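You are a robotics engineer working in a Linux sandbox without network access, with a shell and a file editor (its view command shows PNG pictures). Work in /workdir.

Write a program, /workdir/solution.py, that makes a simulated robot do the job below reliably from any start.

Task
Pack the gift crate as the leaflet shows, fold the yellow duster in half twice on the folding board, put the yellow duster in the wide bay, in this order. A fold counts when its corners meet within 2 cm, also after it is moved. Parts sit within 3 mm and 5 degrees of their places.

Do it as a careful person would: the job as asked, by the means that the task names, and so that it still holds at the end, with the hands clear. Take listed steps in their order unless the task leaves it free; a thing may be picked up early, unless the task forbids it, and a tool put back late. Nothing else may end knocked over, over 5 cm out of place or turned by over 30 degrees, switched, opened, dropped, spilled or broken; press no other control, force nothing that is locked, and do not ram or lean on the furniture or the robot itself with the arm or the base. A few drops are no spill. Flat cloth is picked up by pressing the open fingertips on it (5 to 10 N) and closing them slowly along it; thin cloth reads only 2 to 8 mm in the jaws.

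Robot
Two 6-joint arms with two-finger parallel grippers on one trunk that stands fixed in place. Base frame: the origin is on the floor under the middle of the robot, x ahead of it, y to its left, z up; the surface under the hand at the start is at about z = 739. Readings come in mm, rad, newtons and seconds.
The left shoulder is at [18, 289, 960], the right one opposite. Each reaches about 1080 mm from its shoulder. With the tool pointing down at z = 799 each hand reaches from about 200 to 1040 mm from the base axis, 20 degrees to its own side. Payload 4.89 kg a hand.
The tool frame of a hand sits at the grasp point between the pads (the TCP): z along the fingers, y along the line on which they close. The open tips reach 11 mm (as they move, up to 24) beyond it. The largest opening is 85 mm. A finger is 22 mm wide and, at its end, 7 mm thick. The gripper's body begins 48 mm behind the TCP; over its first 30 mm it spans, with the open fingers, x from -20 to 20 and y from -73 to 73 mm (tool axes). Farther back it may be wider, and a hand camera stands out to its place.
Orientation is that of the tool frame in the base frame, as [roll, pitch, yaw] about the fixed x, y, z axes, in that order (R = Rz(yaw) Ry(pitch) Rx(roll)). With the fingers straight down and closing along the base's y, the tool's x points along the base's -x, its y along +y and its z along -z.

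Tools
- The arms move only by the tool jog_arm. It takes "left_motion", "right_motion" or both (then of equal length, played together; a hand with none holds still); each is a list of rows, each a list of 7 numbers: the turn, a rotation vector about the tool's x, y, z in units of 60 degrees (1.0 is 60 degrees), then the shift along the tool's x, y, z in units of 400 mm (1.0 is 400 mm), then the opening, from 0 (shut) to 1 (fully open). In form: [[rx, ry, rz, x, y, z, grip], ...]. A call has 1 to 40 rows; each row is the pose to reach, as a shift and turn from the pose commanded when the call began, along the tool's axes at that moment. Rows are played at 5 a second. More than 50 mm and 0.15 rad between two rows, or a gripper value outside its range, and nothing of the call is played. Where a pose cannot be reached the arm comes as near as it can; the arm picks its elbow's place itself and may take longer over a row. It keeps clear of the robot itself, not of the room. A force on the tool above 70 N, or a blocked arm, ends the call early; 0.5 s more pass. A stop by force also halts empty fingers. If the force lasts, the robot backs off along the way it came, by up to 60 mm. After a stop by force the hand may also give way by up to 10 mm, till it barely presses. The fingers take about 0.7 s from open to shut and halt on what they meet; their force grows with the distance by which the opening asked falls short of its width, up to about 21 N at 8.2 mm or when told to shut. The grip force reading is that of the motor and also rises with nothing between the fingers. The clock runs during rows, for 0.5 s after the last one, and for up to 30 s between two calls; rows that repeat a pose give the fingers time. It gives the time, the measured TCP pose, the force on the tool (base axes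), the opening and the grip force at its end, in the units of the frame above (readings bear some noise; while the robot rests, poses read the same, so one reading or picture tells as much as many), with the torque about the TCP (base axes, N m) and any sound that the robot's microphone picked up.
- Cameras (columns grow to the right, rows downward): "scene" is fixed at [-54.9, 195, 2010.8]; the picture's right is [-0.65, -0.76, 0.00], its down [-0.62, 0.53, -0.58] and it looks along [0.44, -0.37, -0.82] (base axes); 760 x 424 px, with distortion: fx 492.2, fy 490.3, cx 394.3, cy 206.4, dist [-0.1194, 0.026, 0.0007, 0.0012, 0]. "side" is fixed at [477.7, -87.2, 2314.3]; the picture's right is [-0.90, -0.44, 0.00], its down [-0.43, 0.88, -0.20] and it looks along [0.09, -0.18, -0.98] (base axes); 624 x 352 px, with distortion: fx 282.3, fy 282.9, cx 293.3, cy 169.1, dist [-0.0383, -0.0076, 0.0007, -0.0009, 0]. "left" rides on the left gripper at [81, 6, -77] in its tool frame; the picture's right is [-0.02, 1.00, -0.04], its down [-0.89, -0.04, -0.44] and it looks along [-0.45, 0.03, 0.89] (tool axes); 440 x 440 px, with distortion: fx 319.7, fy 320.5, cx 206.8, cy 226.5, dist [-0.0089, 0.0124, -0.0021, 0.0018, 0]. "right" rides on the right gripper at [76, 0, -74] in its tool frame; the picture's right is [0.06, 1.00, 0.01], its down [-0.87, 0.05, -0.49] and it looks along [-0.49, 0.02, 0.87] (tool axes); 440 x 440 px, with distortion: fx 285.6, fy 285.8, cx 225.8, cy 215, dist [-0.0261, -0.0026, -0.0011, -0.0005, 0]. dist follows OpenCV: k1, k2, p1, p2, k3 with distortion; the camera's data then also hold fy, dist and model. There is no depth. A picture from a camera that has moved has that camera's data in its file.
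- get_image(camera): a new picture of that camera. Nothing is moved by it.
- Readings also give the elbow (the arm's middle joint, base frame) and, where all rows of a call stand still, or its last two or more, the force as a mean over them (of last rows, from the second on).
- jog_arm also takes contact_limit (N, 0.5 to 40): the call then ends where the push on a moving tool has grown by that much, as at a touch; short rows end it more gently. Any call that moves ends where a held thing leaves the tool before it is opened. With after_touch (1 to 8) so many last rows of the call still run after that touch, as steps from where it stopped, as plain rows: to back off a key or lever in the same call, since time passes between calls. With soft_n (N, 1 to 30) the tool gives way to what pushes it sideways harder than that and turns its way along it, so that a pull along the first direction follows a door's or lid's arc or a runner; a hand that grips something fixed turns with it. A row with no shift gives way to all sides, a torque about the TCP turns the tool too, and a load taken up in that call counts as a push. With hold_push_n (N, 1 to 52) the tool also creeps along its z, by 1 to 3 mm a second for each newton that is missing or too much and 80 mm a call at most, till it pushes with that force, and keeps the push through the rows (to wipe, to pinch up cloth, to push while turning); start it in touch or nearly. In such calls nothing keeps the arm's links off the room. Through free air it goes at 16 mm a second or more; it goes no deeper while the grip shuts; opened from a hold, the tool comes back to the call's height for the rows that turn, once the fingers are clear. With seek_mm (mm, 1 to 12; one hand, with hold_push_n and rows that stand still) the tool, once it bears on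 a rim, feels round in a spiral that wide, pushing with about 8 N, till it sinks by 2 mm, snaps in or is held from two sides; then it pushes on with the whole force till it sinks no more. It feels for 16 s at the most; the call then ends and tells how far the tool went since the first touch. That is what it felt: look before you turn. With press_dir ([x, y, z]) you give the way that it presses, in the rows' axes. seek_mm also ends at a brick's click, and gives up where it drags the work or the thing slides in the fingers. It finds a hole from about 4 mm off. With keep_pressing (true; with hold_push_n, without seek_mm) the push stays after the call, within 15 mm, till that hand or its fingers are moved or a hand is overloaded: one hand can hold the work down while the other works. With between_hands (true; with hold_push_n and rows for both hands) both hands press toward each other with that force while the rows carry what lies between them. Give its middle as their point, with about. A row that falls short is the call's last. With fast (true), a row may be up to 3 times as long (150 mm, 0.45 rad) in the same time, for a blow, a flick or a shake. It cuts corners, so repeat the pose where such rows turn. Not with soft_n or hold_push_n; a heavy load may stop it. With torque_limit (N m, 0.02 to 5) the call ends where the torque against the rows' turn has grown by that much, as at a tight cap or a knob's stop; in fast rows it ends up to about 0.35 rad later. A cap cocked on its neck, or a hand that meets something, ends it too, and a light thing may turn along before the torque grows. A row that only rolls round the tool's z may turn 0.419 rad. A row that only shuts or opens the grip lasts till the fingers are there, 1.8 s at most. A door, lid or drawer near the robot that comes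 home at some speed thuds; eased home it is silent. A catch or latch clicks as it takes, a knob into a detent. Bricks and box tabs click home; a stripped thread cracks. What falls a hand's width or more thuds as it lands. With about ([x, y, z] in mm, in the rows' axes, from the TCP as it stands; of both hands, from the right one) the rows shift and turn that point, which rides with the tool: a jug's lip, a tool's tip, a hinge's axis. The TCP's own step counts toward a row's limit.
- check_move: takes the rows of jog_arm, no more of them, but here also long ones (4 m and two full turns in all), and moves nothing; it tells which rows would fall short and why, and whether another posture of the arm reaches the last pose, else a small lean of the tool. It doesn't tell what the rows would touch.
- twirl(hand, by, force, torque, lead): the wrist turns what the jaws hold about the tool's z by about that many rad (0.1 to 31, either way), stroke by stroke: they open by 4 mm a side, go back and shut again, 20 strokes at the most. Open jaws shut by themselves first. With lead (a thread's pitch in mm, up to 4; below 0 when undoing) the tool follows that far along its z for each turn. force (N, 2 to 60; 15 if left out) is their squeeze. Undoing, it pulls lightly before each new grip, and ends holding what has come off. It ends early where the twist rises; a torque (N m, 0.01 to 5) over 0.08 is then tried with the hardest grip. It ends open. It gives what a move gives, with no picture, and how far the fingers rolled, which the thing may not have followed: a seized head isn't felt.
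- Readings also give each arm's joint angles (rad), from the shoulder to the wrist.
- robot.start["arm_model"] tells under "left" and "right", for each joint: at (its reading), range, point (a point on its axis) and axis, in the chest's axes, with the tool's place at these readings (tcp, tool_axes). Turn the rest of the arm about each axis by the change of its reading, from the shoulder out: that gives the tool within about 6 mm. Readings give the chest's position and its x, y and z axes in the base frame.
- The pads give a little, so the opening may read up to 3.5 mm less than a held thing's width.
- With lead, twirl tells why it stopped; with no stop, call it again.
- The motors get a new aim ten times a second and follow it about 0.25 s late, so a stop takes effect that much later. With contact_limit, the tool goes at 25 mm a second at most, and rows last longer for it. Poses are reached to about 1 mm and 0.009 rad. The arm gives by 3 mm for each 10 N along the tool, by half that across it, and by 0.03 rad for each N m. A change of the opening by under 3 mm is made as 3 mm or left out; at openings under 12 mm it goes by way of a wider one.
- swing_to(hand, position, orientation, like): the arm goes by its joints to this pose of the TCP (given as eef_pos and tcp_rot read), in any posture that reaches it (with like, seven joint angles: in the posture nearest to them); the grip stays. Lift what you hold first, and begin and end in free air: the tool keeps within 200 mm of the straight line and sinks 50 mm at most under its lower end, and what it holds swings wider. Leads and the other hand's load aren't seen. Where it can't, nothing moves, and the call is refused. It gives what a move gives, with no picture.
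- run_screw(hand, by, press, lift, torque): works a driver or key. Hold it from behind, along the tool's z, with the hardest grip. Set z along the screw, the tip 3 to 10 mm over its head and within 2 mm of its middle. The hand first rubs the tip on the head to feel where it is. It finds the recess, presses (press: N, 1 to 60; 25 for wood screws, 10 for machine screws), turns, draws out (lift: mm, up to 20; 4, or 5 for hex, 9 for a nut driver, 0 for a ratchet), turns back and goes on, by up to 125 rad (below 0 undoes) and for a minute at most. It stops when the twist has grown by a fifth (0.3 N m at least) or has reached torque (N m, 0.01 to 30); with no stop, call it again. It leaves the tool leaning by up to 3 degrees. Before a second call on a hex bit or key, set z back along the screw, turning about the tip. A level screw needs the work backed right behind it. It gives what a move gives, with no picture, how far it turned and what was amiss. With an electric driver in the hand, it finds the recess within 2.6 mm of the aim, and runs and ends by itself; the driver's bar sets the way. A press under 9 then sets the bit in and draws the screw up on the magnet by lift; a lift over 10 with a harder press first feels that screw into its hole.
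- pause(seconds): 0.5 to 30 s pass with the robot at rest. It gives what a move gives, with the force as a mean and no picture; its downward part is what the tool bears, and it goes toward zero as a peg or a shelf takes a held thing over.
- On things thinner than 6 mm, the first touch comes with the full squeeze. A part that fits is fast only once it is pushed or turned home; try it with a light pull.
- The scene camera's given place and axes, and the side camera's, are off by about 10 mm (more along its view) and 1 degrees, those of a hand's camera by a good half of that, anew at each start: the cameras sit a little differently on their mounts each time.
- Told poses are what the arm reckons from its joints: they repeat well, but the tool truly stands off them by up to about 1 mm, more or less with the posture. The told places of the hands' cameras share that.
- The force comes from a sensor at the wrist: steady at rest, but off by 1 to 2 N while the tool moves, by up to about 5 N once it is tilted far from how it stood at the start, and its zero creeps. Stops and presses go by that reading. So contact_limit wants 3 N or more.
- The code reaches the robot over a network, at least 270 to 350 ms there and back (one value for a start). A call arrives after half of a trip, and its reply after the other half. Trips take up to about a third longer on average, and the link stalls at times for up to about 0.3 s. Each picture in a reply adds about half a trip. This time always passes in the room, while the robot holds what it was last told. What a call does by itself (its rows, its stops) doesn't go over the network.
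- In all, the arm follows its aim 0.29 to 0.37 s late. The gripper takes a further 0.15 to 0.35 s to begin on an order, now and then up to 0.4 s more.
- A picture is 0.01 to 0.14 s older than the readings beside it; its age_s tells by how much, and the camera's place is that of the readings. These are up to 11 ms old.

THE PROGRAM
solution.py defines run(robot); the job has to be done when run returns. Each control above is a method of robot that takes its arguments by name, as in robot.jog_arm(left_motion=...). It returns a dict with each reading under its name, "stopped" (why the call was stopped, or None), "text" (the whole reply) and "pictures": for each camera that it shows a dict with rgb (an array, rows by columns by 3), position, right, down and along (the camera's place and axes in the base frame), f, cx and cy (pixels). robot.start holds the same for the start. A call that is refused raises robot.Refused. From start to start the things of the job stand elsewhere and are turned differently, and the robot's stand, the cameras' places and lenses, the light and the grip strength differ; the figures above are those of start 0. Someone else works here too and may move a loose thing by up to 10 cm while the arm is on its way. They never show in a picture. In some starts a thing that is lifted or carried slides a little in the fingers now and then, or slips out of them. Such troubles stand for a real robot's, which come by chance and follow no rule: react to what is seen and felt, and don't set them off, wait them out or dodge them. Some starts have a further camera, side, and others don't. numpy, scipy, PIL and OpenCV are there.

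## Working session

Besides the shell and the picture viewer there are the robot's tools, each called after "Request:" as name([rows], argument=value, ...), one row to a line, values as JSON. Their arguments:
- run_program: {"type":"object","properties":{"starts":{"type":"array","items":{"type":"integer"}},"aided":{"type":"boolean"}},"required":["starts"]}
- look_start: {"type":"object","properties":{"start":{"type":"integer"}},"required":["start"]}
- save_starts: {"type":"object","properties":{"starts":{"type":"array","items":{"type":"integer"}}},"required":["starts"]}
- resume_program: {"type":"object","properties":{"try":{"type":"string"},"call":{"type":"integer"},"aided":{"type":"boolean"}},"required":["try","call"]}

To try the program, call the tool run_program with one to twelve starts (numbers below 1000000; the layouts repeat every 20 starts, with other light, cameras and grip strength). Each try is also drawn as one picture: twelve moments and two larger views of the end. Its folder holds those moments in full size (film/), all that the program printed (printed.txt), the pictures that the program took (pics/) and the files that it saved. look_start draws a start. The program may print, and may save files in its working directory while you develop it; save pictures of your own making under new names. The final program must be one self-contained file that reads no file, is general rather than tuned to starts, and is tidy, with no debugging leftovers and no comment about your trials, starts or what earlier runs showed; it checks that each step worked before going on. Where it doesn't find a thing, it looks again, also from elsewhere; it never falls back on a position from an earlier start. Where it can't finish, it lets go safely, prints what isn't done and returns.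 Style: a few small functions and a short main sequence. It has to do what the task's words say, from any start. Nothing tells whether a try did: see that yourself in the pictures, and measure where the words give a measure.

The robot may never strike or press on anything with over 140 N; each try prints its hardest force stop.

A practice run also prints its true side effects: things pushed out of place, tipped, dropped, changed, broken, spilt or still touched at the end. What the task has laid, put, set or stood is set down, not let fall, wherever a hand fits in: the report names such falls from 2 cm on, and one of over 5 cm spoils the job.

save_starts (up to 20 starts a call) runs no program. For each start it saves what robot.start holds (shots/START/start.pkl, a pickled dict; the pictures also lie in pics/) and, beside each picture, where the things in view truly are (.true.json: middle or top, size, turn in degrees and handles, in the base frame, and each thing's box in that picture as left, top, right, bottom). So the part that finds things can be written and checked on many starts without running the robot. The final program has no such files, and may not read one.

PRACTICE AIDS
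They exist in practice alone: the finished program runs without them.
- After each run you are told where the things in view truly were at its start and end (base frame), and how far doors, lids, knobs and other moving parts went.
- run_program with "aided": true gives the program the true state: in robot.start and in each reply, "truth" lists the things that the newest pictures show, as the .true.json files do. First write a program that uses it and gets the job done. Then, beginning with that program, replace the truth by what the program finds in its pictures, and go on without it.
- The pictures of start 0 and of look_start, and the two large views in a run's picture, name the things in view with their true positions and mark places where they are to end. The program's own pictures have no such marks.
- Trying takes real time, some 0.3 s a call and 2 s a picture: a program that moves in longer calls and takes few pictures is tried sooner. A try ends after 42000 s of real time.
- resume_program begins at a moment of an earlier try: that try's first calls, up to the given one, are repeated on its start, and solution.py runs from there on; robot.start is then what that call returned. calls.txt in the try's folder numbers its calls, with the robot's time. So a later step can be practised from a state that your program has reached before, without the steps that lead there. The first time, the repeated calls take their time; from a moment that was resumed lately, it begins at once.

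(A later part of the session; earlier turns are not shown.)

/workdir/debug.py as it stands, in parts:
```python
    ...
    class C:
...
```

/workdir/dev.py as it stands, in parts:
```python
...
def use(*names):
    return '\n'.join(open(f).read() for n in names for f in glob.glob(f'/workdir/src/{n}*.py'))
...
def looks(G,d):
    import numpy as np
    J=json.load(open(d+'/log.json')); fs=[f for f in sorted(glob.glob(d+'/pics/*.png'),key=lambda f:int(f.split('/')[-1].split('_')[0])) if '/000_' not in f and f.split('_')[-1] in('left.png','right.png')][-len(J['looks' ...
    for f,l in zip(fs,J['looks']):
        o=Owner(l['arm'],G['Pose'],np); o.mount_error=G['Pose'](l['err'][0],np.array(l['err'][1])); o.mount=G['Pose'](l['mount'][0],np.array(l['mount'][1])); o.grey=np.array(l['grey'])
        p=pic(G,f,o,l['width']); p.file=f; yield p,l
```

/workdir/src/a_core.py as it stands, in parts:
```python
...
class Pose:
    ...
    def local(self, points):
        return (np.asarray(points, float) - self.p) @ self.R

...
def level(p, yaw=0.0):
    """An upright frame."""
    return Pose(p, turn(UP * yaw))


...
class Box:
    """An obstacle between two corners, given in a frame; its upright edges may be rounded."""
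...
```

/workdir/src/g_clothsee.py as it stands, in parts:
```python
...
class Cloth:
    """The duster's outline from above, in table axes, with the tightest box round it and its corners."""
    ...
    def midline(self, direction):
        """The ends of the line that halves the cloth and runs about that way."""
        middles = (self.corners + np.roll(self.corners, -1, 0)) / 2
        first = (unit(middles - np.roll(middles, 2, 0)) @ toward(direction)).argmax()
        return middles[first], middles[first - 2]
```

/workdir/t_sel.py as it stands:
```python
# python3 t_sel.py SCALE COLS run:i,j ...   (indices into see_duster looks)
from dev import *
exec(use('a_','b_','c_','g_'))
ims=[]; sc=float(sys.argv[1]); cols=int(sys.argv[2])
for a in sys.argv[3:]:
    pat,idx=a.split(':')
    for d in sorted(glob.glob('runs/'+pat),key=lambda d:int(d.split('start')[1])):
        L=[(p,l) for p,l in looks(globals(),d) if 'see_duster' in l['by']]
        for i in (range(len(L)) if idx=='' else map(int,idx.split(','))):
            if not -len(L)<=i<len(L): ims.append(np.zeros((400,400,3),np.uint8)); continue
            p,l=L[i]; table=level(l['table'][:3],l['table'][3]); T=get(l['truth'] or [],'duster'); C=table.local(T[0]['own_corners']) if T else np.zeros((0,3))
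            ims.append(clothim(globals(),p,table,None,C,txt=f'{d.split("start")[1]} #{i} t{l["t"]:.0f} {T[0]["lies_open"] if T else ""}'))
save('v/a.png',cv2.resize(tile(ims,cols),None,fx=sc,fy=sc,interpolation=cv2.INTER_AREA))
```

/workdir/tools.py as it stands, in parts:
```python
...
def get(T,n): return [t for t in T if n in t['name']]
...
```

Request:
run_program(starts=[1,3,4,5,8,9,11,13], aided=true)

```text
start 1: the program ran to its end; ended at 238 s after 117 calls; force stops 0; side effects: none; picture: runs/038_start1/film.png
truly, at the start (base frame, mm): long pale divider middle [660.0, -335.0, 758.0], turned 84.0 degrees; short dark divider middle [696.0, -339.0, 758.0], turned -96.0 degrees; long pale divider middle [802.0, -350.0, 758.0], turned -96.0 degrees; short dark divider middle [732.0, -340.0, 758.0], turned -96.0 degrees; name board middle [765.0, -360.0, 758.0], turned 85.0 degrees; feed bottle middle [448.0, -367.0, 778.0], turned 140.0 degrees; twine spool middle [586.0, -232.0, 765.0], turned 16.0 degrees; oil bottle middle [496.0, -266.0, 778.0], turned -174.0 degrees; seedling pot middle [570.0, -386.0, 765.0], turned 165.0 degrees; wax jar middle [691.0, -457.0, 764.0], turned -82.0 degrees; seedling pot middle [563.0, -304.0, 765.0], turned -123.0 degrees; yellow duster middle [664.0, 200.0, 754.0], its own corners [[719.0, 267.0, 738.0], [750.0, 199.0, 753.0], [563.0, 125.0, 738.0], [652.0, 275.0, 750.0]], 32% lying open; folding board top [681.0, 175.0, 737.0], turned -96.0 degrees; wide bay top [586.0, -89.0, 738.0], turned -96.0 degrees; gift crate middle [646.0, -96.0, 757.0], turned -96.0 degrees
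truly, at the end (base frame, mm): long pale divider middle [660.0, -335.0, 758.0], turned 84.0 degrees; short dark divider middle [696.0, -339.0, 758.0], turned -96.0 degrees; long pale divider middle [802.0, -350.0, 758.0], turned -96.0 degrees; short dark divider middle [732.0, -340.0, 758.0], turned -96.0 degrees; name board middle [765.0, -360.0, 758.0], turned 85.0 degrees; feed bottle middle [448.0, -367.0, 778.0], turned 140.0 degrees; twine spool middle [586.0, -232.0, 765.0], turned 16.0 degrees; oil bottle middle [496.0, -266.0, 778.0], turned -174.0 degrees; seedling pot middle [570.0, -386.0, 765.0], turned 165.0 degrees; wax jar middle [691.0, -457.0, 764.0], turned -82.0 degrees; seedling pot middle [563.0, -304.0, 765.0], turned -123.0 degrees; yellow duster middle [686.0, 165.0, 740.0], its own corners [[559.0, 295.0, 742.0], [816.0, 285.0, 738.0], [809.0, 30.0, 738.0], [553.0, 43.0, 739.0]], 95% lying open; folding board top [681.0, 175.0, 737.0], turned -96.0 degrees; wide bay top [586.0, -89.0, 738.0], turned -96.0 degrees; gift crate middle [646.0, -96.0, 757.0], turned -96.0 degrees

start 3: the program ran to its end; ended at 249 s after 120 calls; force stops 0; side effects: none; picture: runs/038_start3/film.png
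truly, at the start (base frame, mm): long pale divider middle [584.0, -97.0, 767.0], turned -84.0 degrees; short dark divider middle [616.0, -94.0, 767.0], turned -84.0 degrees; long pale divider middle [712.0, -84.0, 767.0], turned -84.0 degrees; short dark divider middle [648.0, -90.0, 767.0], turned -84.0 degrees; name board middle [680.0, -87.0, 767.0], turned -84.0 degrees; feed bottle middle [511.0, -72.0, 785.0], turned -146.0 degrees; twine spool middle [452.0, -74.0, 774.0], turned -22.0 degrees; oil bottle middle [380.0, -57.0, 785.0], turned 131.0 degrees; seedling pot middle [538.0, -181.0, 773.0], turned 64.0 degrees; wax jar middle [444.0, -208.0, 773.0], turned 36.0 degrees; seedling pot middle [389.0, -124.0, 773.0], turned 104.0 degrees; yellow duster middle [515.0, 427.0, 766.0], its own corners [[591.0, 508.0, 758.0], [596.0, 433.0, 765.0], [417.0, 363.0, 749.0], [501.0, 491.0, 772.0]], 31% lying open; folding board top [493.0, 406.0, 749.0], turned -84.0 degrees; wide bay top [455.0, 139.0, 749.0], turned -94.0 degrees; leaflet middle [857.0, 157.0, 883.0], turned -76.0 degrees; gift crate middle [510.0, 136.0, 766.0], turned -94.0 degrees
truly, at the end (base frame, mm): long pale divider middle [584.0, -97.0, 767.0], turned -84.0 degrees; short dark divider middle [616.0, -94.0, 767.0], turned -84.0 degrees; long pale divider middle [712.0, -84.0, 767.0], turned -84.0 degrees; short dark divider middle [648.0, -90.0, 767.0], turned -84.0 degrees; name board middle [680.0, -87.0, 767.0], turned -84.0 degrees; feed bottle middle [511.0, -72.0, 785.0], turned -146.0 degrees; twine spool middle [452.0, -74.0, 774.0], turned -22.0 degrees; oil bottle middle [380.0, -57.0, 785.0], turned 131.0 degrees; seedling pot middle [538.0, -181.0, 773.0], turned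 64.0 degrees; wax jar middle [444.0, -208.0, 773.0], turned 36.0 degrees; seedling pot middle [389.0, -124.0, 773.0], turned 104.0 degrees; yellow duster middle [474.0, 401.0, 750.0], its own corners [[327.0, 502.0, 749.0], [581.0, 546.0, 749.0], [618.0, 293.0, 749.0], [358.0, 256.0, 749.0]], 96% lying open; folding board top [493.0, 406.0, 749.0], turned -84.0 degrees; wide bay top [455.0, 139.0, 749.0], turned -94.0 degrees; gift crate middle [510.0, 136.0, 766.0], turned -94.0 degrees

start 4: the program ran to its end; ended at 238 s after 117 calls; force stops 0; side effects: none; picture: runs/038_start4/film.png
truly, at the start (base frame, mm): long pale divider middle [699.0, -271.0, 759.0], turned -95.0 degrees; short dark divider middle [629.0, -265.0, 759.0], turned -95.0 degrees; long pale divider middle [734.0, -274.0, 759.0], turned -95.0 degrees; short dark divider middle [664.0, -268.0, 759.0], turned -95.0 degrees; name board middle [594.0, -262.0, 759.0], turned -95.0 degrees; feed bottle middle [400.0, -287.0, 779.0], turned -174.0 degrees; twine spool middle [466.0, -256.0, 767.0], turned 39.0 degrees; oil bottle middle [462.0, -157.0, 779.0], turned -11.0 degrees; seedling pot middle [537.0, -362.0, 766.0], turned 163.0 degrees; wax jar middle [406.0, -360.0, 766.0], turned 40.0 degrees; seedling pot middle [540.0, -190.0, 766.0], turned 90.0 degrees; yellow duster middle [600.0, 210.0, 755.0], its own corners [[700.0, 288.0, 756.0], [686.0, 237.0, 746.0], [499.0, 153.0, 740.0], [564.0, 277.0, 757.0]], 31% lying open; folding board top [603.0, 249.0, 739.0], turned -95.0 degrees; wide bay top [507.0, -22.0, 740.0], turned -108.0 degrees; wooden pot middle [779.0, -583.0, 1205.0], turned -93.0 degrees; gift crate middle [563.0, -40.0, 758.0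], turned -108.0 degrees
truly, at the end (base frame, mm): long pale divider middle [699.0, -271.0, 759.0], turned -95.0 degrees; short dark divider middle [629.0, -265.0, 759.0], turned -95.0 degrees; long pale divider middle [734.0, -274.0, 759.0], turned -95.0 degrees; short dark divider middle [664.0, -268.0, 759.0], turned -95.0 degrees; name board middle [594.0, -262.0, 759.0], turned -95.0 degrees; feed bottle middle [400.0, -287.0, 779.0], turned -174.0 degrees; twine spool middle [466.0, -256.0, 767.0], turned 39.0 degrees; oil bottle middle [462.0, -157.0, 779.0], turned -11.0 degrees; seedling pot middle [537.0, -362.0, 766.0], turned 163.0 degrees; wax jar middle [406.0, -360.0, 766.0], turned 40.0 degrees; seedling pot middle [540.0, -190.0, 766.0], turned 90.0 degrees; yellow duster middle [587.0, 256.0, 740.0], its own corners [[467.0, 391.0, 740.0], [725.0, 374.0, 741.0], [707.0, 113.0, 740.0], [445.0, 142.0, 740.0]], 98% lying open; folding board top [603.0, 249.0, 739.0], turned -95.0 degrees; wide bay top [507.0, -22.0, 740.0], turned -108.0 degrees; gift crate middle [563.0, -40.0, 758.0], turned -108.0 degrees

start 5: the program ran to its end; ended at 239 s after 116 calls; force stops 0; side effects: none; picture: runs/038_start5/film.png
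truly, at the start (base frame, mm): long pale divider middle [789.0, -18.0, 760.0], turned -80.0 degrees; short dark divider middle [718.0, -25.0, 760.0], turned -80.0 degrees; long pale divider middle [824.0, -5.0, 760.0], turned -80.0 degrees; short dark divider middle [753.0, -18.0, 760.0], turned -80.0 degrees; name board middle [680.0, -22.0, 760.0], turned -80.0 degrees; feed bottle middle [535.0, -170.0, 780.0], turned -139.0 degrees; twine spool middle [580.0, 24.0, 767.0], turned 9.0 degrees; oil bottle middle [595.0, -165.0, 780.0], turned -175.0 degrees; seedling pot middle [743.0, -146.0, 767.0], turned 96.0 degrees; wax jar middle [497.0, -95.0, 766.0], turned 161.0 degrees; seedling pot middle [489.0, 10.0, 767.0], turned 162.0 degrees; yellow duster middle [531.0, 472.0, 757.0], its own corners [[613.0, 556.0, 755.0], [616.0, 508.0, 742.0], [429.0, 402.0, 740.0], [529.0, 533.0, 749.0]], 31% lying open; folding board top [560.0, 465.0, 739.0], turned -80.0 degrees; wide bay top [527.0, 184.0, 740.0], turned -80.0 degrees; gift crate middle [588.0, 195.0, 759.0], turned -80.0 degrees; wooden pot middle [946.0, -293.0, 1205.0], turned -77.0 degrees
truly, at the end (base frame, mm): long pale divider middle [789.0, -18.0, 760.0], turned -80.0 degrees; short dark divider middle [718.0, -25.0, 760.0], turned -80.0 degrees; long pale divider middle [824.0, -5.0, 760.0], turned -80.0 degrees; short dark divider middle [753.0, -18.0, 760.0], turned -80.0 degrees; name board middle [680.0, -22.0, 760.0], turned -80.0 degrees; feed bottle middle [535.0, -170.0, 780.0], turned -139.0 degrees; twine spool middle [580.0, 24.0, 767.0], turned 9.0 degrees; oil bottle middle [595.0, -165.0, 780.0], turned -175.0 degrees; seedling pot middle [743.0, -146.0, 767.0], turned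 96.0 degrees; wax jar middle [497.0, -95.0, 766.0], turned 161.0 degrees; seedling pot middle [489.0, 10.0, 767.0], turned 162.0 degrees; yellow duster middle [541.0, 460.0, 740.0], its own corners [[386.0, 552.0, 740.0], [639.0, 612.0, 740.0], [694.0, 357.0, 740.0], [431.0, 315.0, 744.0]], 94% lying open; folding board top [560.0, 465.0, 739.0], turned -80.0 degrees; wide bay top [527.0, 184.0, 740.0], turned -80.0 degrees; gift crate middle [588.0, 195.0, 759.0], turned -80.0 degrees

start 8: the program ran to its end; ended at 265 s after 122 calls; force stops 0; side effects: none; picture: runs/038_start8/film.png
truly, at the start (base frame, mm): long pale divider middle [783.0, 16.0, 769.0], turned -76.0 degrees; short dark divider middle [711.0, -3.0, 769.0], turned -76.0 degrees; long pale divider middle [820.0, 25.0, 769.0], turned -76.0 degrees; short dark divider middle [747.0, 6.0, 769.0], turned -76.0 degrees; name board middle [674.0, -12.0, 769.0], turned -76.0 degrees; feed bottle middle [479.0, 30.0, 790.0], turned -63.0 degrees; twine spool middle [576.0, -156.0, 777.0], turned -134.0 degrees; oil bottle middle [480.0, -63.0, 790.0], turned 17.0 degrees; seedling pot middle [633.0, -113.0, 777.0], turned -63.0 degrees; wax jar middle [512.0, -151.0, 776.0], turned -174.0 degrees; seedling pot middle [601.0, -30.0, 777.0], turned -157.0 degrees; yellow duster middle [514.0, 462.0, 762.0], its own corners [[547.0, 541.0, 748.0], [606.0, 484.0, 751.0], [427.0, 394.0, 748.0], [480.0, 523.0, 751.0]], 34% lying open; folding board top [520.0, 475.0, 747.0], turned -76.0 degrees; wide bay top [526.0, 195.0, 748.0], turned -82.0 degrees; gift crate middle [589.0, 204.0, 768.0], turned -82.0 degrees
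truly, at the end (base frame, mm): long pale divider middle [783.0, 16.0, 769.0], turned -76.0 degrees; short dark divider middle [711.0, -3.0, 769.0], turned -76.0 degrees; long pale divider middle [820.0, 25.0, 769.0], turned -76.0 degrees; short dark divider middle [747.0, 6.0, 769.0], turned -76.0 degrees; name board middle [674.0, -12.0, 769.0], turned -76.0 degrees; feed bottle middle [479.0, 30.0, 790.0], turned -63.0 degrees; twine spool middle [576.0, -156.0, 777.0], turned -134.0 degrees; oil bottle middle [480.0, -63.0, 790.0], turned 17.0 degrees; seedling pot middle [633.0, -113.0, 777.0], turned -63.0 degrees; wax jar middle [512.0, -151.0, 776.0], turned -174.0 degrees; seedling pot middle [601.0, -30.0, 777.0], turned -157.0 degrees; yellow duster middle [543.0, 455.0, 751.0], its own corners [[374.0, 515.0, 748.0], [607.0, 619.0, 749.0], [712.0, 387.0, 748.0], [474.0, 296.0, 755.0]], 93% lying open; folding board top [520.0, 475.0, 747.0], turned -76.0 degrees; wide bay top [526.0, 195.0, 748.0], turned -82.0 degrees; gift crate middle [589.0, 204.0, 768.0], turned -82.0 degrees

start 9: the program ran to its end; ended at 250 s after 122 calls; force stops 0; side effects: none; picture: runs/038_start9/film.png
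truly, at the start (base frame, mm): long pale divider middle [815.0, 8.0, 759.0], turned -76.0 degrees; short dark divider middle [750.0, -8.0, 759.0], turned -76.0 degrees; long pale divider middle [848.0, 17.0, 759.0], turned -76.0 degrees; short dark divider middle [782.0, 0.0, 759.0], turned -76.0 degrees; name board middle [718.0, -20.0, 759.0], turned -74.0 degrees; feed bottle middle [556.0, 21.0, 779.0], turned -100.0 degrees; twine spool middle [654.0, 51.0, 766.0], turned -46.0 degrees; oil bottle middle [523.0, -22.0, 779.0], turned 119.0 degrees; seedling pot middle [662.0, -104.0, 766.0], turned 113.0 degrees; wax jar middle [618.0, -32.0, 765.0], turned 8.0 degrees; seedling pot middle [596.0, -119.0, 766.0], turned -68.0 degrees; yellow duster middle [552.0, 456.0, 755.0], its own corners [[612.0, 560.0, 754.0], [643.0, 504.0, 740.0], [478.0, 364.0, 740.0], [450.0, 503.0, 740.0]], 38% lying open; folding board top [560.0, 471.0, 740.0], turned -76.0 degrees; wide bay top [567.0, 201.0, 741.0], turned -73.0 degrees; gift crate middle [622.0, 218.0, 758.0], turned -73.0 degrees
truly, at the end (base frame, mm): long pale divider middle [815.0, 8.0, 759.0], turned -76.0 degrees; short dark divider middle [750.0, -8.0, 759.0], turned -76.0 degrees; long pale divider middle [848.0, 17.0, 759.0], turned -76.0 degrees; short dark divider middle [782.0, 0.0, 759.0], turned -76.0 degrees; name board middle [718.0, -20.0, 759.0], turned -74.0 degrees; feed bottle middle [556.0, 21.0, 779.0], turned -100.0 degrees; twine spool middle [654.0, 51.0, 766.0], turned -46.0 degrees; oil bottle middle [523.0, -22.0, 779.0], turned 119.0 degrees; seedling pot middle [662.0, -104.0, 766.0], turned 113.0 degrees; wax jar middle [618.0, -32.0, 765.0], turned 8.0 degrees; seedling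 pot middle [596.0, -119.0, 766.0], turned -68.0 degrees; yellow duster middle [547.0, 465.0, 741.0], its own corners [[384.0, 549.0, 740.0], [633.0, 623.0, 740.0], [708.0, 373.0, 740.0], [453.0, 309.0, 741.0]], 96% lying open; folding board top [560.0, 471.0, 740.0], turned -76.0 degrees; wide bay top [567.0, 201.0, 741.0], turned -73.0 degrees; gift crate middle [622.0, 218.0, 758.0], turned -73.0 degrees

start 11: the program ran to its end; ended at 234 s after 115 calls; force stops 0; side effects: none; picture: runs/038_start11/film.png
truly, at the start (base frame, mm): long pale divider middle [623.0, -393.0, 758.0], turned -103.0 degrees; short dark divider middle [551.0, -377.0, 758.0], turned -103.0 degrees; long pale divider middle [656.0, -410.0, 758.0], turned -104.0 degrees; short dark divider middle [587.0, -385.0, 758.0], turned -103.0 degrees; name board middle [517.0, -362.0, 758.0], turned -105.0 degrees; feed bottle middle [698.0, -518.0, 779.0], turned 9.0 degrees; twine spool middle [360.0, -349.0, 766.0], turned 166.0 degrees; oil bottle middle [394.0, -251.0, 779.0], turned 143.0 degrees; seedling pot middle [433.0, -351.0, 765.0], turned 108.0 degrees; wax jar middle [401.0, -440.0, 765.0], turned -82.0 degrees; seedling pot middle [332.0, -428.0, 765.0], turned -168.0 degrees; yellow duster middle [580.0, 133.0, 753.0], its own corners [[695.0, 159.0, 745.0], [670.0, 87.0, 749.0], [461.0, 105.0, 737.0], [586.0, 211.0, 742.0]], 35% lying open; folding board top [599.0, 135.0, 737.0], turned -103.0 degrees; wide bay top [480.0, -111.0, 738.0], turned -106.0 degrees; gift crate middle [540.0, -128.0, 757.0], turned -106.0 degrees
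truly, at the end (base frame, mm): long pale divider middle [623.0, -393.0, 758.0], turned -103.0 degrees; short dark divider middle [551.0, -377.0, 758.0], turned -103.0 degrees; long pale divider middle [656.0, -410.0, 758.0], turned -104.0 degrees; short dark divider middle [587.0, -385.0, 758.0], turned -103.0 degrees; name board middle [517.0, -362.0, 758.0], turned -105.0 degrees; feed bottle middle [698.0, -518.0, 779.0], turned 9.0 degrees; twine spool middle [360.0, -349.0, 766.0], turned 166.0 degrees; oil bottle middle [394.0, -251.0, 779.0], turned 143.0 degrees; seedling pot middle [433.0, -351.0, 765.0], turned 108.0 degrees; wax jar middle [401.0, -440.0, 765.0], turned -82.0 degrees; seedling pot middle [332.0, -428.0, 765.0], turned -168.0 degrees; yellow duster middle [586.0, 131.0, 738.0], its own corners [[484.0, 284.0, 737.0], [738.0, 229.0, 737.0], [686.0, -23.0, 741.0], [430.0, 31.0, 737.0]], 96% lying open; folding board top [599.0, 135.0, 737.0], turned -103.0 degrees; wide bay top [480.0, -111.0, 738.0], turned -106.0 degrees; gift crate middle [540.0, -128.0, 757.0], turned -106.0 degrees; wooden pot middle [656.0, -713.0, 1201.0], turned -101.0 degrees

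start 13: the program ran to its end; ended at 246 s after 122 calls; force stops 0; side effects: none; picture: runs/038_start13/film.png
truly, at the start (base frame, mm): long pale divider middle [829.0, 63.0, 772.0], turned -77.0 degrees; short dark divider middle [761.0, 48.0, 772.0], turned -77.0 degrees; long pale divider middle [727.0, 40.0, 772.0], turned 103.0 degrees; short dark divider middle [795.0, 56.0, 772.0], turned -77.0 degrees; name board middle [863.0, 71.0, 772.0], turned 103.0 degrees; feed bottle middle [584.0, -3.0, 792.0], turned 75.0 degrees; twine spool middle [658.0, -40.0, 780.0], turned 153.0 degrees; oil bottle middle [597.0, -100.0, 792.0], turned 27.0 degrees; seedling pot middle [533.0, -33.0, 779.0], turned -76.0 degrees; wax jar middle [559.0, 80.0, 779.0], turned -110.0 degrees; seedling pot middle [660.0, 96.0, 779.0], turned 20.0 degrees; yellow duster middle [571.0, 527.0, 769.0], its own corners [[622.0, 634.0, 770.0], [665.0, 566.0, 757.0], [501.0, 420.0, 753.0], [473.0, 575.0, 753.0]], 37% lying open; wide bay top [562.0, 227.0, 753.0], turned -79.0 degrees; gift crate middle [621.0, 238.0, 771.0], turned -79.0 degrees
truly, at the end (base frame, mm): long pale divider middle [829.0, 63.0, 772.0], turned -77.0 degrees; short dark divider middle [761.0, 48.0, 772.0], turned -77.0 degrees; long pale divider middle [727.0, 40.0, 772.0], turned 103.0 degrees; short dark divider middle [795.0, 56.0, 772.0], turned -77.0 degrees; name board middle [863.0, 71.0, 772.0], turned 103.0 degrees; feed bottle middle [584.0, -3.0, 792.0], turned 75.0 degrees; twine spool middle [658.0, -40.0, 780.0], turned 153.0 degrees; oil bottle middle [597.0, -100.0, 792.0], turned 27.0 degrees; seedling pot middle [533.0, -33.0, 779.0], turned -76.0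 degrees; wax jar middle [559.0, 80.0, 779.0], turned -110.0 degrees; seedling pot middle [660.0, 96.0, 779.0], turned 20.0 degrees; yellow duster middle [566.0, 528.0, 753.0], its own corners [[409.0, 620.0, 753.0], [662.0, 682.0, 753.0], [725.0, 429.0, 753.0], [463.0, 374.0, 753.0]], 97% lying open; folding board top [583.0, 531.0, 752.0], turned -77.0 degrees; wide bay top [562.0, 227.0, 753.0], turned -79.0 degrees; gift crate middle [621.0, 238.0, 771.0], turned -79.0 degrees
```

```bash
cd /workdir && grep -h -e ROUND -e CRASH runs/038*/notes.txt | cut -c1-150; python3 t_sel.py 0.5 8 '038*:0,1,2,3,-8,-7,-4,-1'
```

```text
107 ROUND [241, 260, 251, 254, 357, 355] [[92, -122, 6], [-149, -120, 6], [-160, 131, 7], [101, 132, 6]]
173 ROUND [248, 259, 257, 253, 362, 356] [[-114, -153, 10], [-144, 94, 6], [111, 132, 9], [138, -125, 6]]
237 ROUND [257, 256, 255, 252, 364, 357] [[-134, 107, 10], [123, 124, 6], [142, -131, 6], [-114, -145, 7]]
108 ROUND [256, 260, 254, 252, 366, 357] [[101, -136, 5], [-154, -110, 5], [-136, 144, 11], [123, 116, 5]]
170 ROUND [255, 252, 255, 259, 365, 357] [[-132, -152, 5], [-151, 103, 5], [103, 128, 13], [126, -123, 5]]
233 ROUND [259, 261, 257, 258, 367, 366] [[-146, 119, 5], [114, 123, 5], [120, -134, 9], [-141, -139, 5]]
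108 ROUND [222, 260, 235, 256, 364, 322] [[121, -124, 6], [-102, -124, 6], [-163, 103, 6], [96, 131, 6]]
177 ROUND [256, 260, 254, 250, 363, 359] [[-124, -152, 6], [-139, 104, 6], [114, 122, 6], [126, -138, 6]]
246 ROUND [260, 267, 260, 251, 369, 366] [[-150, 126, 6], [111, 129, 6], [115, -131, 6], [-152, -126, 6]]
112 ROUND [211, 257, 232, 253, 364, 306] [[119, -114, 5], [-93, -109, 5], [-167, 111, 5], [89, 137, 5]]
179 ROUND [254, 259, 258, 185, 342, 332] [[-76, -174, 0], [-166, 64, 5], [84, 129, 5], [104, -130, 5]]
248 ROUND [257, 262, 255, 247, 358, 365] [[-155, 113, 5], [102, 130, 5], [113, -125, 5], [-150, -135, 5]]
108 ROUND [253, 256, 254, 254, 364, 355] [[119, -117, 6], [-133, -143, 7], [-167, 109, 6], [88, 135, 6]]
173 ROUND [252, 254, 258, 231, 368, 334] [[-124, -154, 6], [-146, 97, 7], [110, 130, 6], [105, -124, 6]]
237 ROUND [258, 263, 261, 249, 367, 363] [[-148, 130, 6], [111, 135, 7], [115, -126, 6], [-148, -120, 6]]
108 ROUND [205, 259, 243, 259, 367, 313] [[103, -129, 6], [-102, -110, 6], [-160, 127, 6], [99, 131, 11]]
174 ROUND [253, 253, 256, 180, 352, 311] [[-92, -178, 1], [-166, 65, 6], [83, 129, 6], [81, -125, 7]]
239 ROUND [260, 266, 260, 241, 364, 362] [[-156, 116, 6], [103, 131, 6], [113, -130, 6], [-153, -125, 10]]
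120 ROUND [244, 260, 255, 245, 362, 348] [[99, -116, 6], [-146, -115, 6], [-158, 140, 6], [102, 129, 13]]
194 ROUND [229, 256, 255, 245, 353, 343] [[-84, -173, 1], [-149, 47, 6], [92, 134, 6], [154, -115, 16]]
264 ROUND [255, 254, 254, 240, 361, 349] [[-132, 74, 6], [119, 119, 7], [165, -132, 6], [-88, -163, 13]]
112 ROUND [206, 259, 254, 255, 360, 327] [[107, -127, 5], [-100, -127, 5], [-154, 122, 5], [105, 129, 6]]
180 ROUND [254, 250, 256, 242, 359, 350] [[-113, -165, 5], [-158, 86, 5], [95, 129, 5], [126, -120, 6]]
249 ROUND [259, 262, 261, 249, 368, 361] [[-152, 118, 5], [108, 130, 5], [120, -131, 5], [-143, -131, 6]]
```

View /workdir/v/a.png

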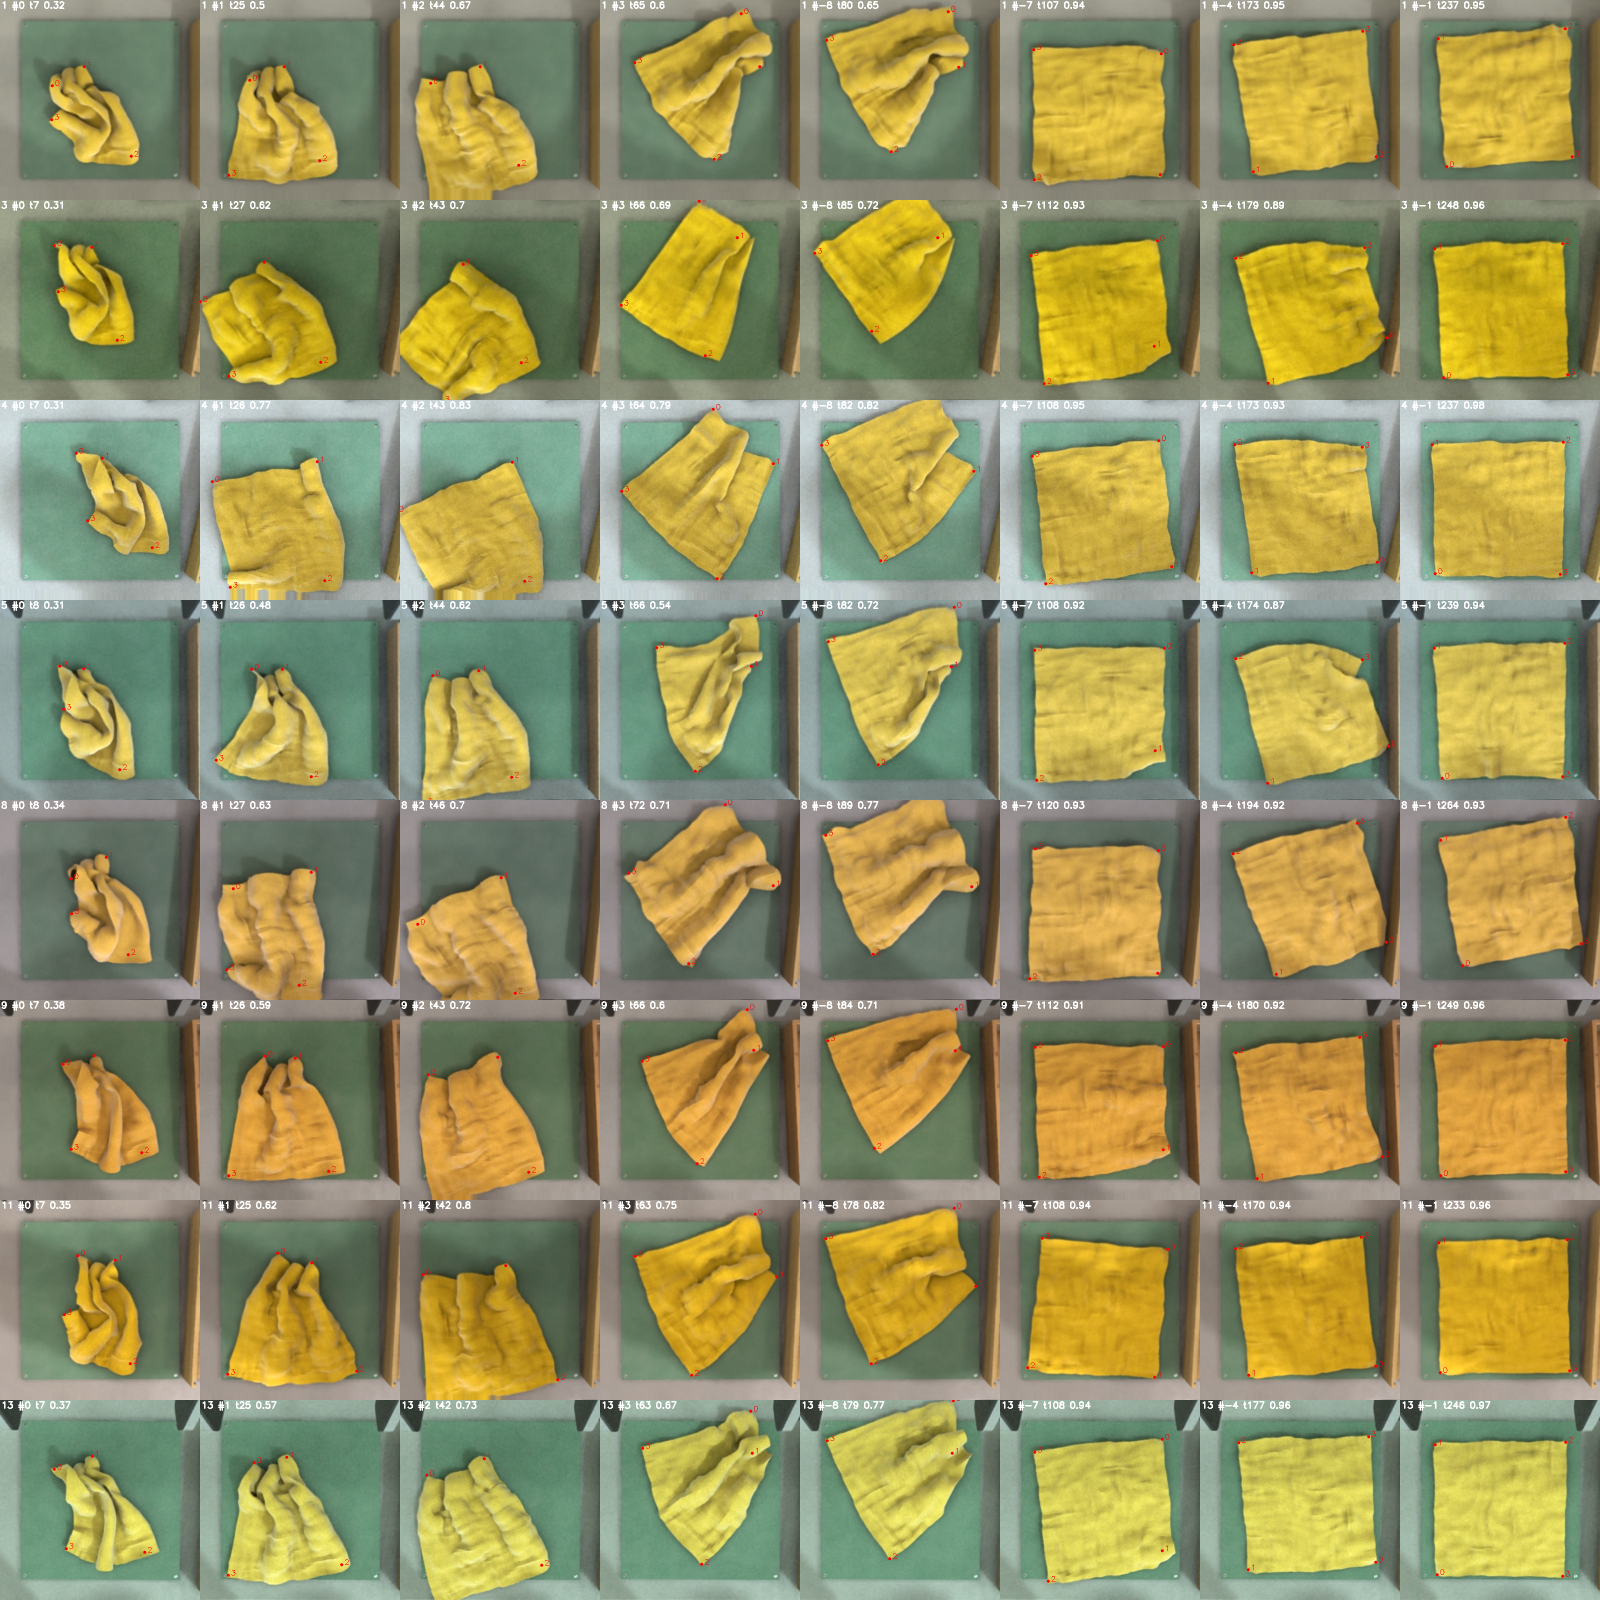

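```bash
cd /workdir
cat > t_flat.py <<'E'
from dev import *
exec(use('a_','b_','c_','g_'))
np.set_printoptions(precision=0,suppress=True)
for d in sorted(glob.glob('runs/'+sys.argv[1])):
    for p,l in looks(globals(),d):
        if 'dangle' not in l['by']: continue
        table=level(l['table'][:3],l['table'][3]); C=table.local(get(l['truth'],'duster')[0]['own_corners'])[:,:2]
        c=Cloth(p,table,[Box(table,[-300,-500,0],[300,-185,50])]); C=C[[np.linalg.norm(C-q,axis=1).argmin() for q in c.corners]]
        L,R=c.midline(90)
        print(d[-2:],'true',np.linalg.norm(C-np.roll(C,-1,0),axis=1),'seen',c.sides,'fill %.2f'%c.fill,'area %d'%np.sqrt(c.area),'quad %.3f'%(c.area/cv2.contourArea(np.float32(c.corners))),'cerr',np.linalg.norm(C-c.corners,axis=1),'mid',np.array([(L-(C[0]+C[1])/2)[0],(R-(C[2]+C[3])/2)[0]]))
E
python3 t_flat.py '038*'
```

```text
t1 true [260. 252. 242. 254.] seen [261. 252. 243. 257.] fill 0.94 area 261 quad 1.065 cerr [0. 2. 2. 3.] mid [-0. -1.]
t1 true [257. 248. 253. 259.] seen [257. 245. 256. 259.] fill 0.94 area 261 quad 1.061 cerr [2. 1. 4. 2.] mid [-1. -2.]
t1 true [257. 252. 256. 255.] seen [256. 251. 259. 254.] fill 0.93 area 261 quad 1.051 cerr [2. 3. 2. 1.] mid [ 2. -0.]
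11 true [261. 254. 257. 252.] seen [259. 255. 255. 251.] fill 0.95 area 259 quad 1.033 cerr [2. 1. 1. 3.] mid [-1. -2.]
11 true [255. 255. 260. 252.] seen [254. 252. 257. 250.] fill 0.95 area 258 quad 1.042 cerr [3. 1. 3. 1.] mid [0. 1.]
11 true [260. 259. 262. 257.] seen [257. 256. 262. 256.] fill 0.97 area 262 quad 1.034 cerr [1. 3. 1. 1.] mid [ 1. -1.]
13 true [260. 236. 223. 256.] seen [262. 259. 226. 257.] fill 0.95 area 260 quad 1.082 cerr [ 1.  2. 24.  2.] mid [-1. -2.]
13 true [254. 256. 251. 261.] seen [257. 255. 252. 264.] fill 0.95 area 262 quad 1.049 cerr [2. 2. 1. 2.] mid [-0.  1.]
13 true [260. 252. 268. 261.] seen [261. 252. 269. 261.] fill 0.97 area 266 quad 1.042 cerr [2. 1. 1. 1.] mid [1. 0.]
t3 true [258. 232. 212. 253.] seen [261. 262. 222. 252.] fill 0.94 area 259 quad 1.097 cerr [ 2.  2. 34.  3.] mid [-1. -6.]
t3 true [259. 254. 185. 259.] seen [260. 255. 187. 260.] fill 0.90 area 254 quad 1.134 cerr [1. 2. 0. 2.] mid [-1.  1.]
t3 true [258. 248. 263. 256.] seen [258. 247. 266. 257.] fill 0.94 area 262 quad 1.049 cerr [1. 1. 2. 1.] mid [ 1. -0.]
t4 true [256. 254. 253. 254.] seen [259. 256. 250. 252.] fill 0.96 area 260 quad 1.051 cerr [1. 3. 2. 3.] mid [-1. -1.]
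t4 true [258. 252. 231. 254.] seen [260. 248. 231. 255.] fill 0.92 area 257 quad 1.077 cerr [1. 4. 1. 2.] mid [-2.  0.]
t4 true [259. 250. 264. 262.] seen [257. 248. 266. 260.] fill 0.95 area 263 quad 1.046 cerr [3. 3. 4. 2.] mid [-0. -3.]
t5 true [260. 244. 206. 260.] seen [265. 260. 223. 257.] fill 0.94 area 259 quad 1.069 cerr [ 4.  2. 27.  3.] mid [  1. -10.]
t5 true [257. 254. 181. 254.] seen [259. 257. 177. 252.] fill 0.87 area 249 quad 1.148 cerr [2. 2. 7. 3.] mid [-0.  4.]
t5 true [260. 241. 266. 261.] seen [260. 239. 271. 261.] fill 0.94 area 262 quad 1.037 cerr [1. 1. 5. 1.] mid [ 1. -2.]
t8 true [260. 256. 245. 245.] seen [259. 256. 239. 253.] fill 0.95 area 260 quad 1.076 cerr [ 7.  2.  3. 10.] mid [-3. -7.]
t8 true [256. 229. 245. 256.] seen [258. 222. 253. 253.] fill 0.91 area 257 quad 1.098 cerr [ 2.  4. 11.  7.] mid [-1. -0.]
t8 true [255. 241. 255. 255.] seen [257. 242. 254. 255.] fill 0.94 area 259 quad 1.062 cerr [4. 2. 3. 1.] mid [3. 1.]
t9 true [260. 254. 206. 256.] seen [263. 266. 211. 255.] fill 0.92 area 256 quad 1.074 cerr [ 2.  2. 13.  2.] mid [-0. -3.]
t9 true [257. 254. 243. 251.] seen [257. 251. 242. 256.] fill 0.93 area 257 quad 1.048 cerr [4. 1. 4. 1.] mid [-1.  1.]
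t9 true [260. 250. 263. 261.] seen [259. 251. 267. 263.] fill 0.95 area 264 quad 1.032 cerr [1. 1. 2. 3.] mid [0. 1.]
```

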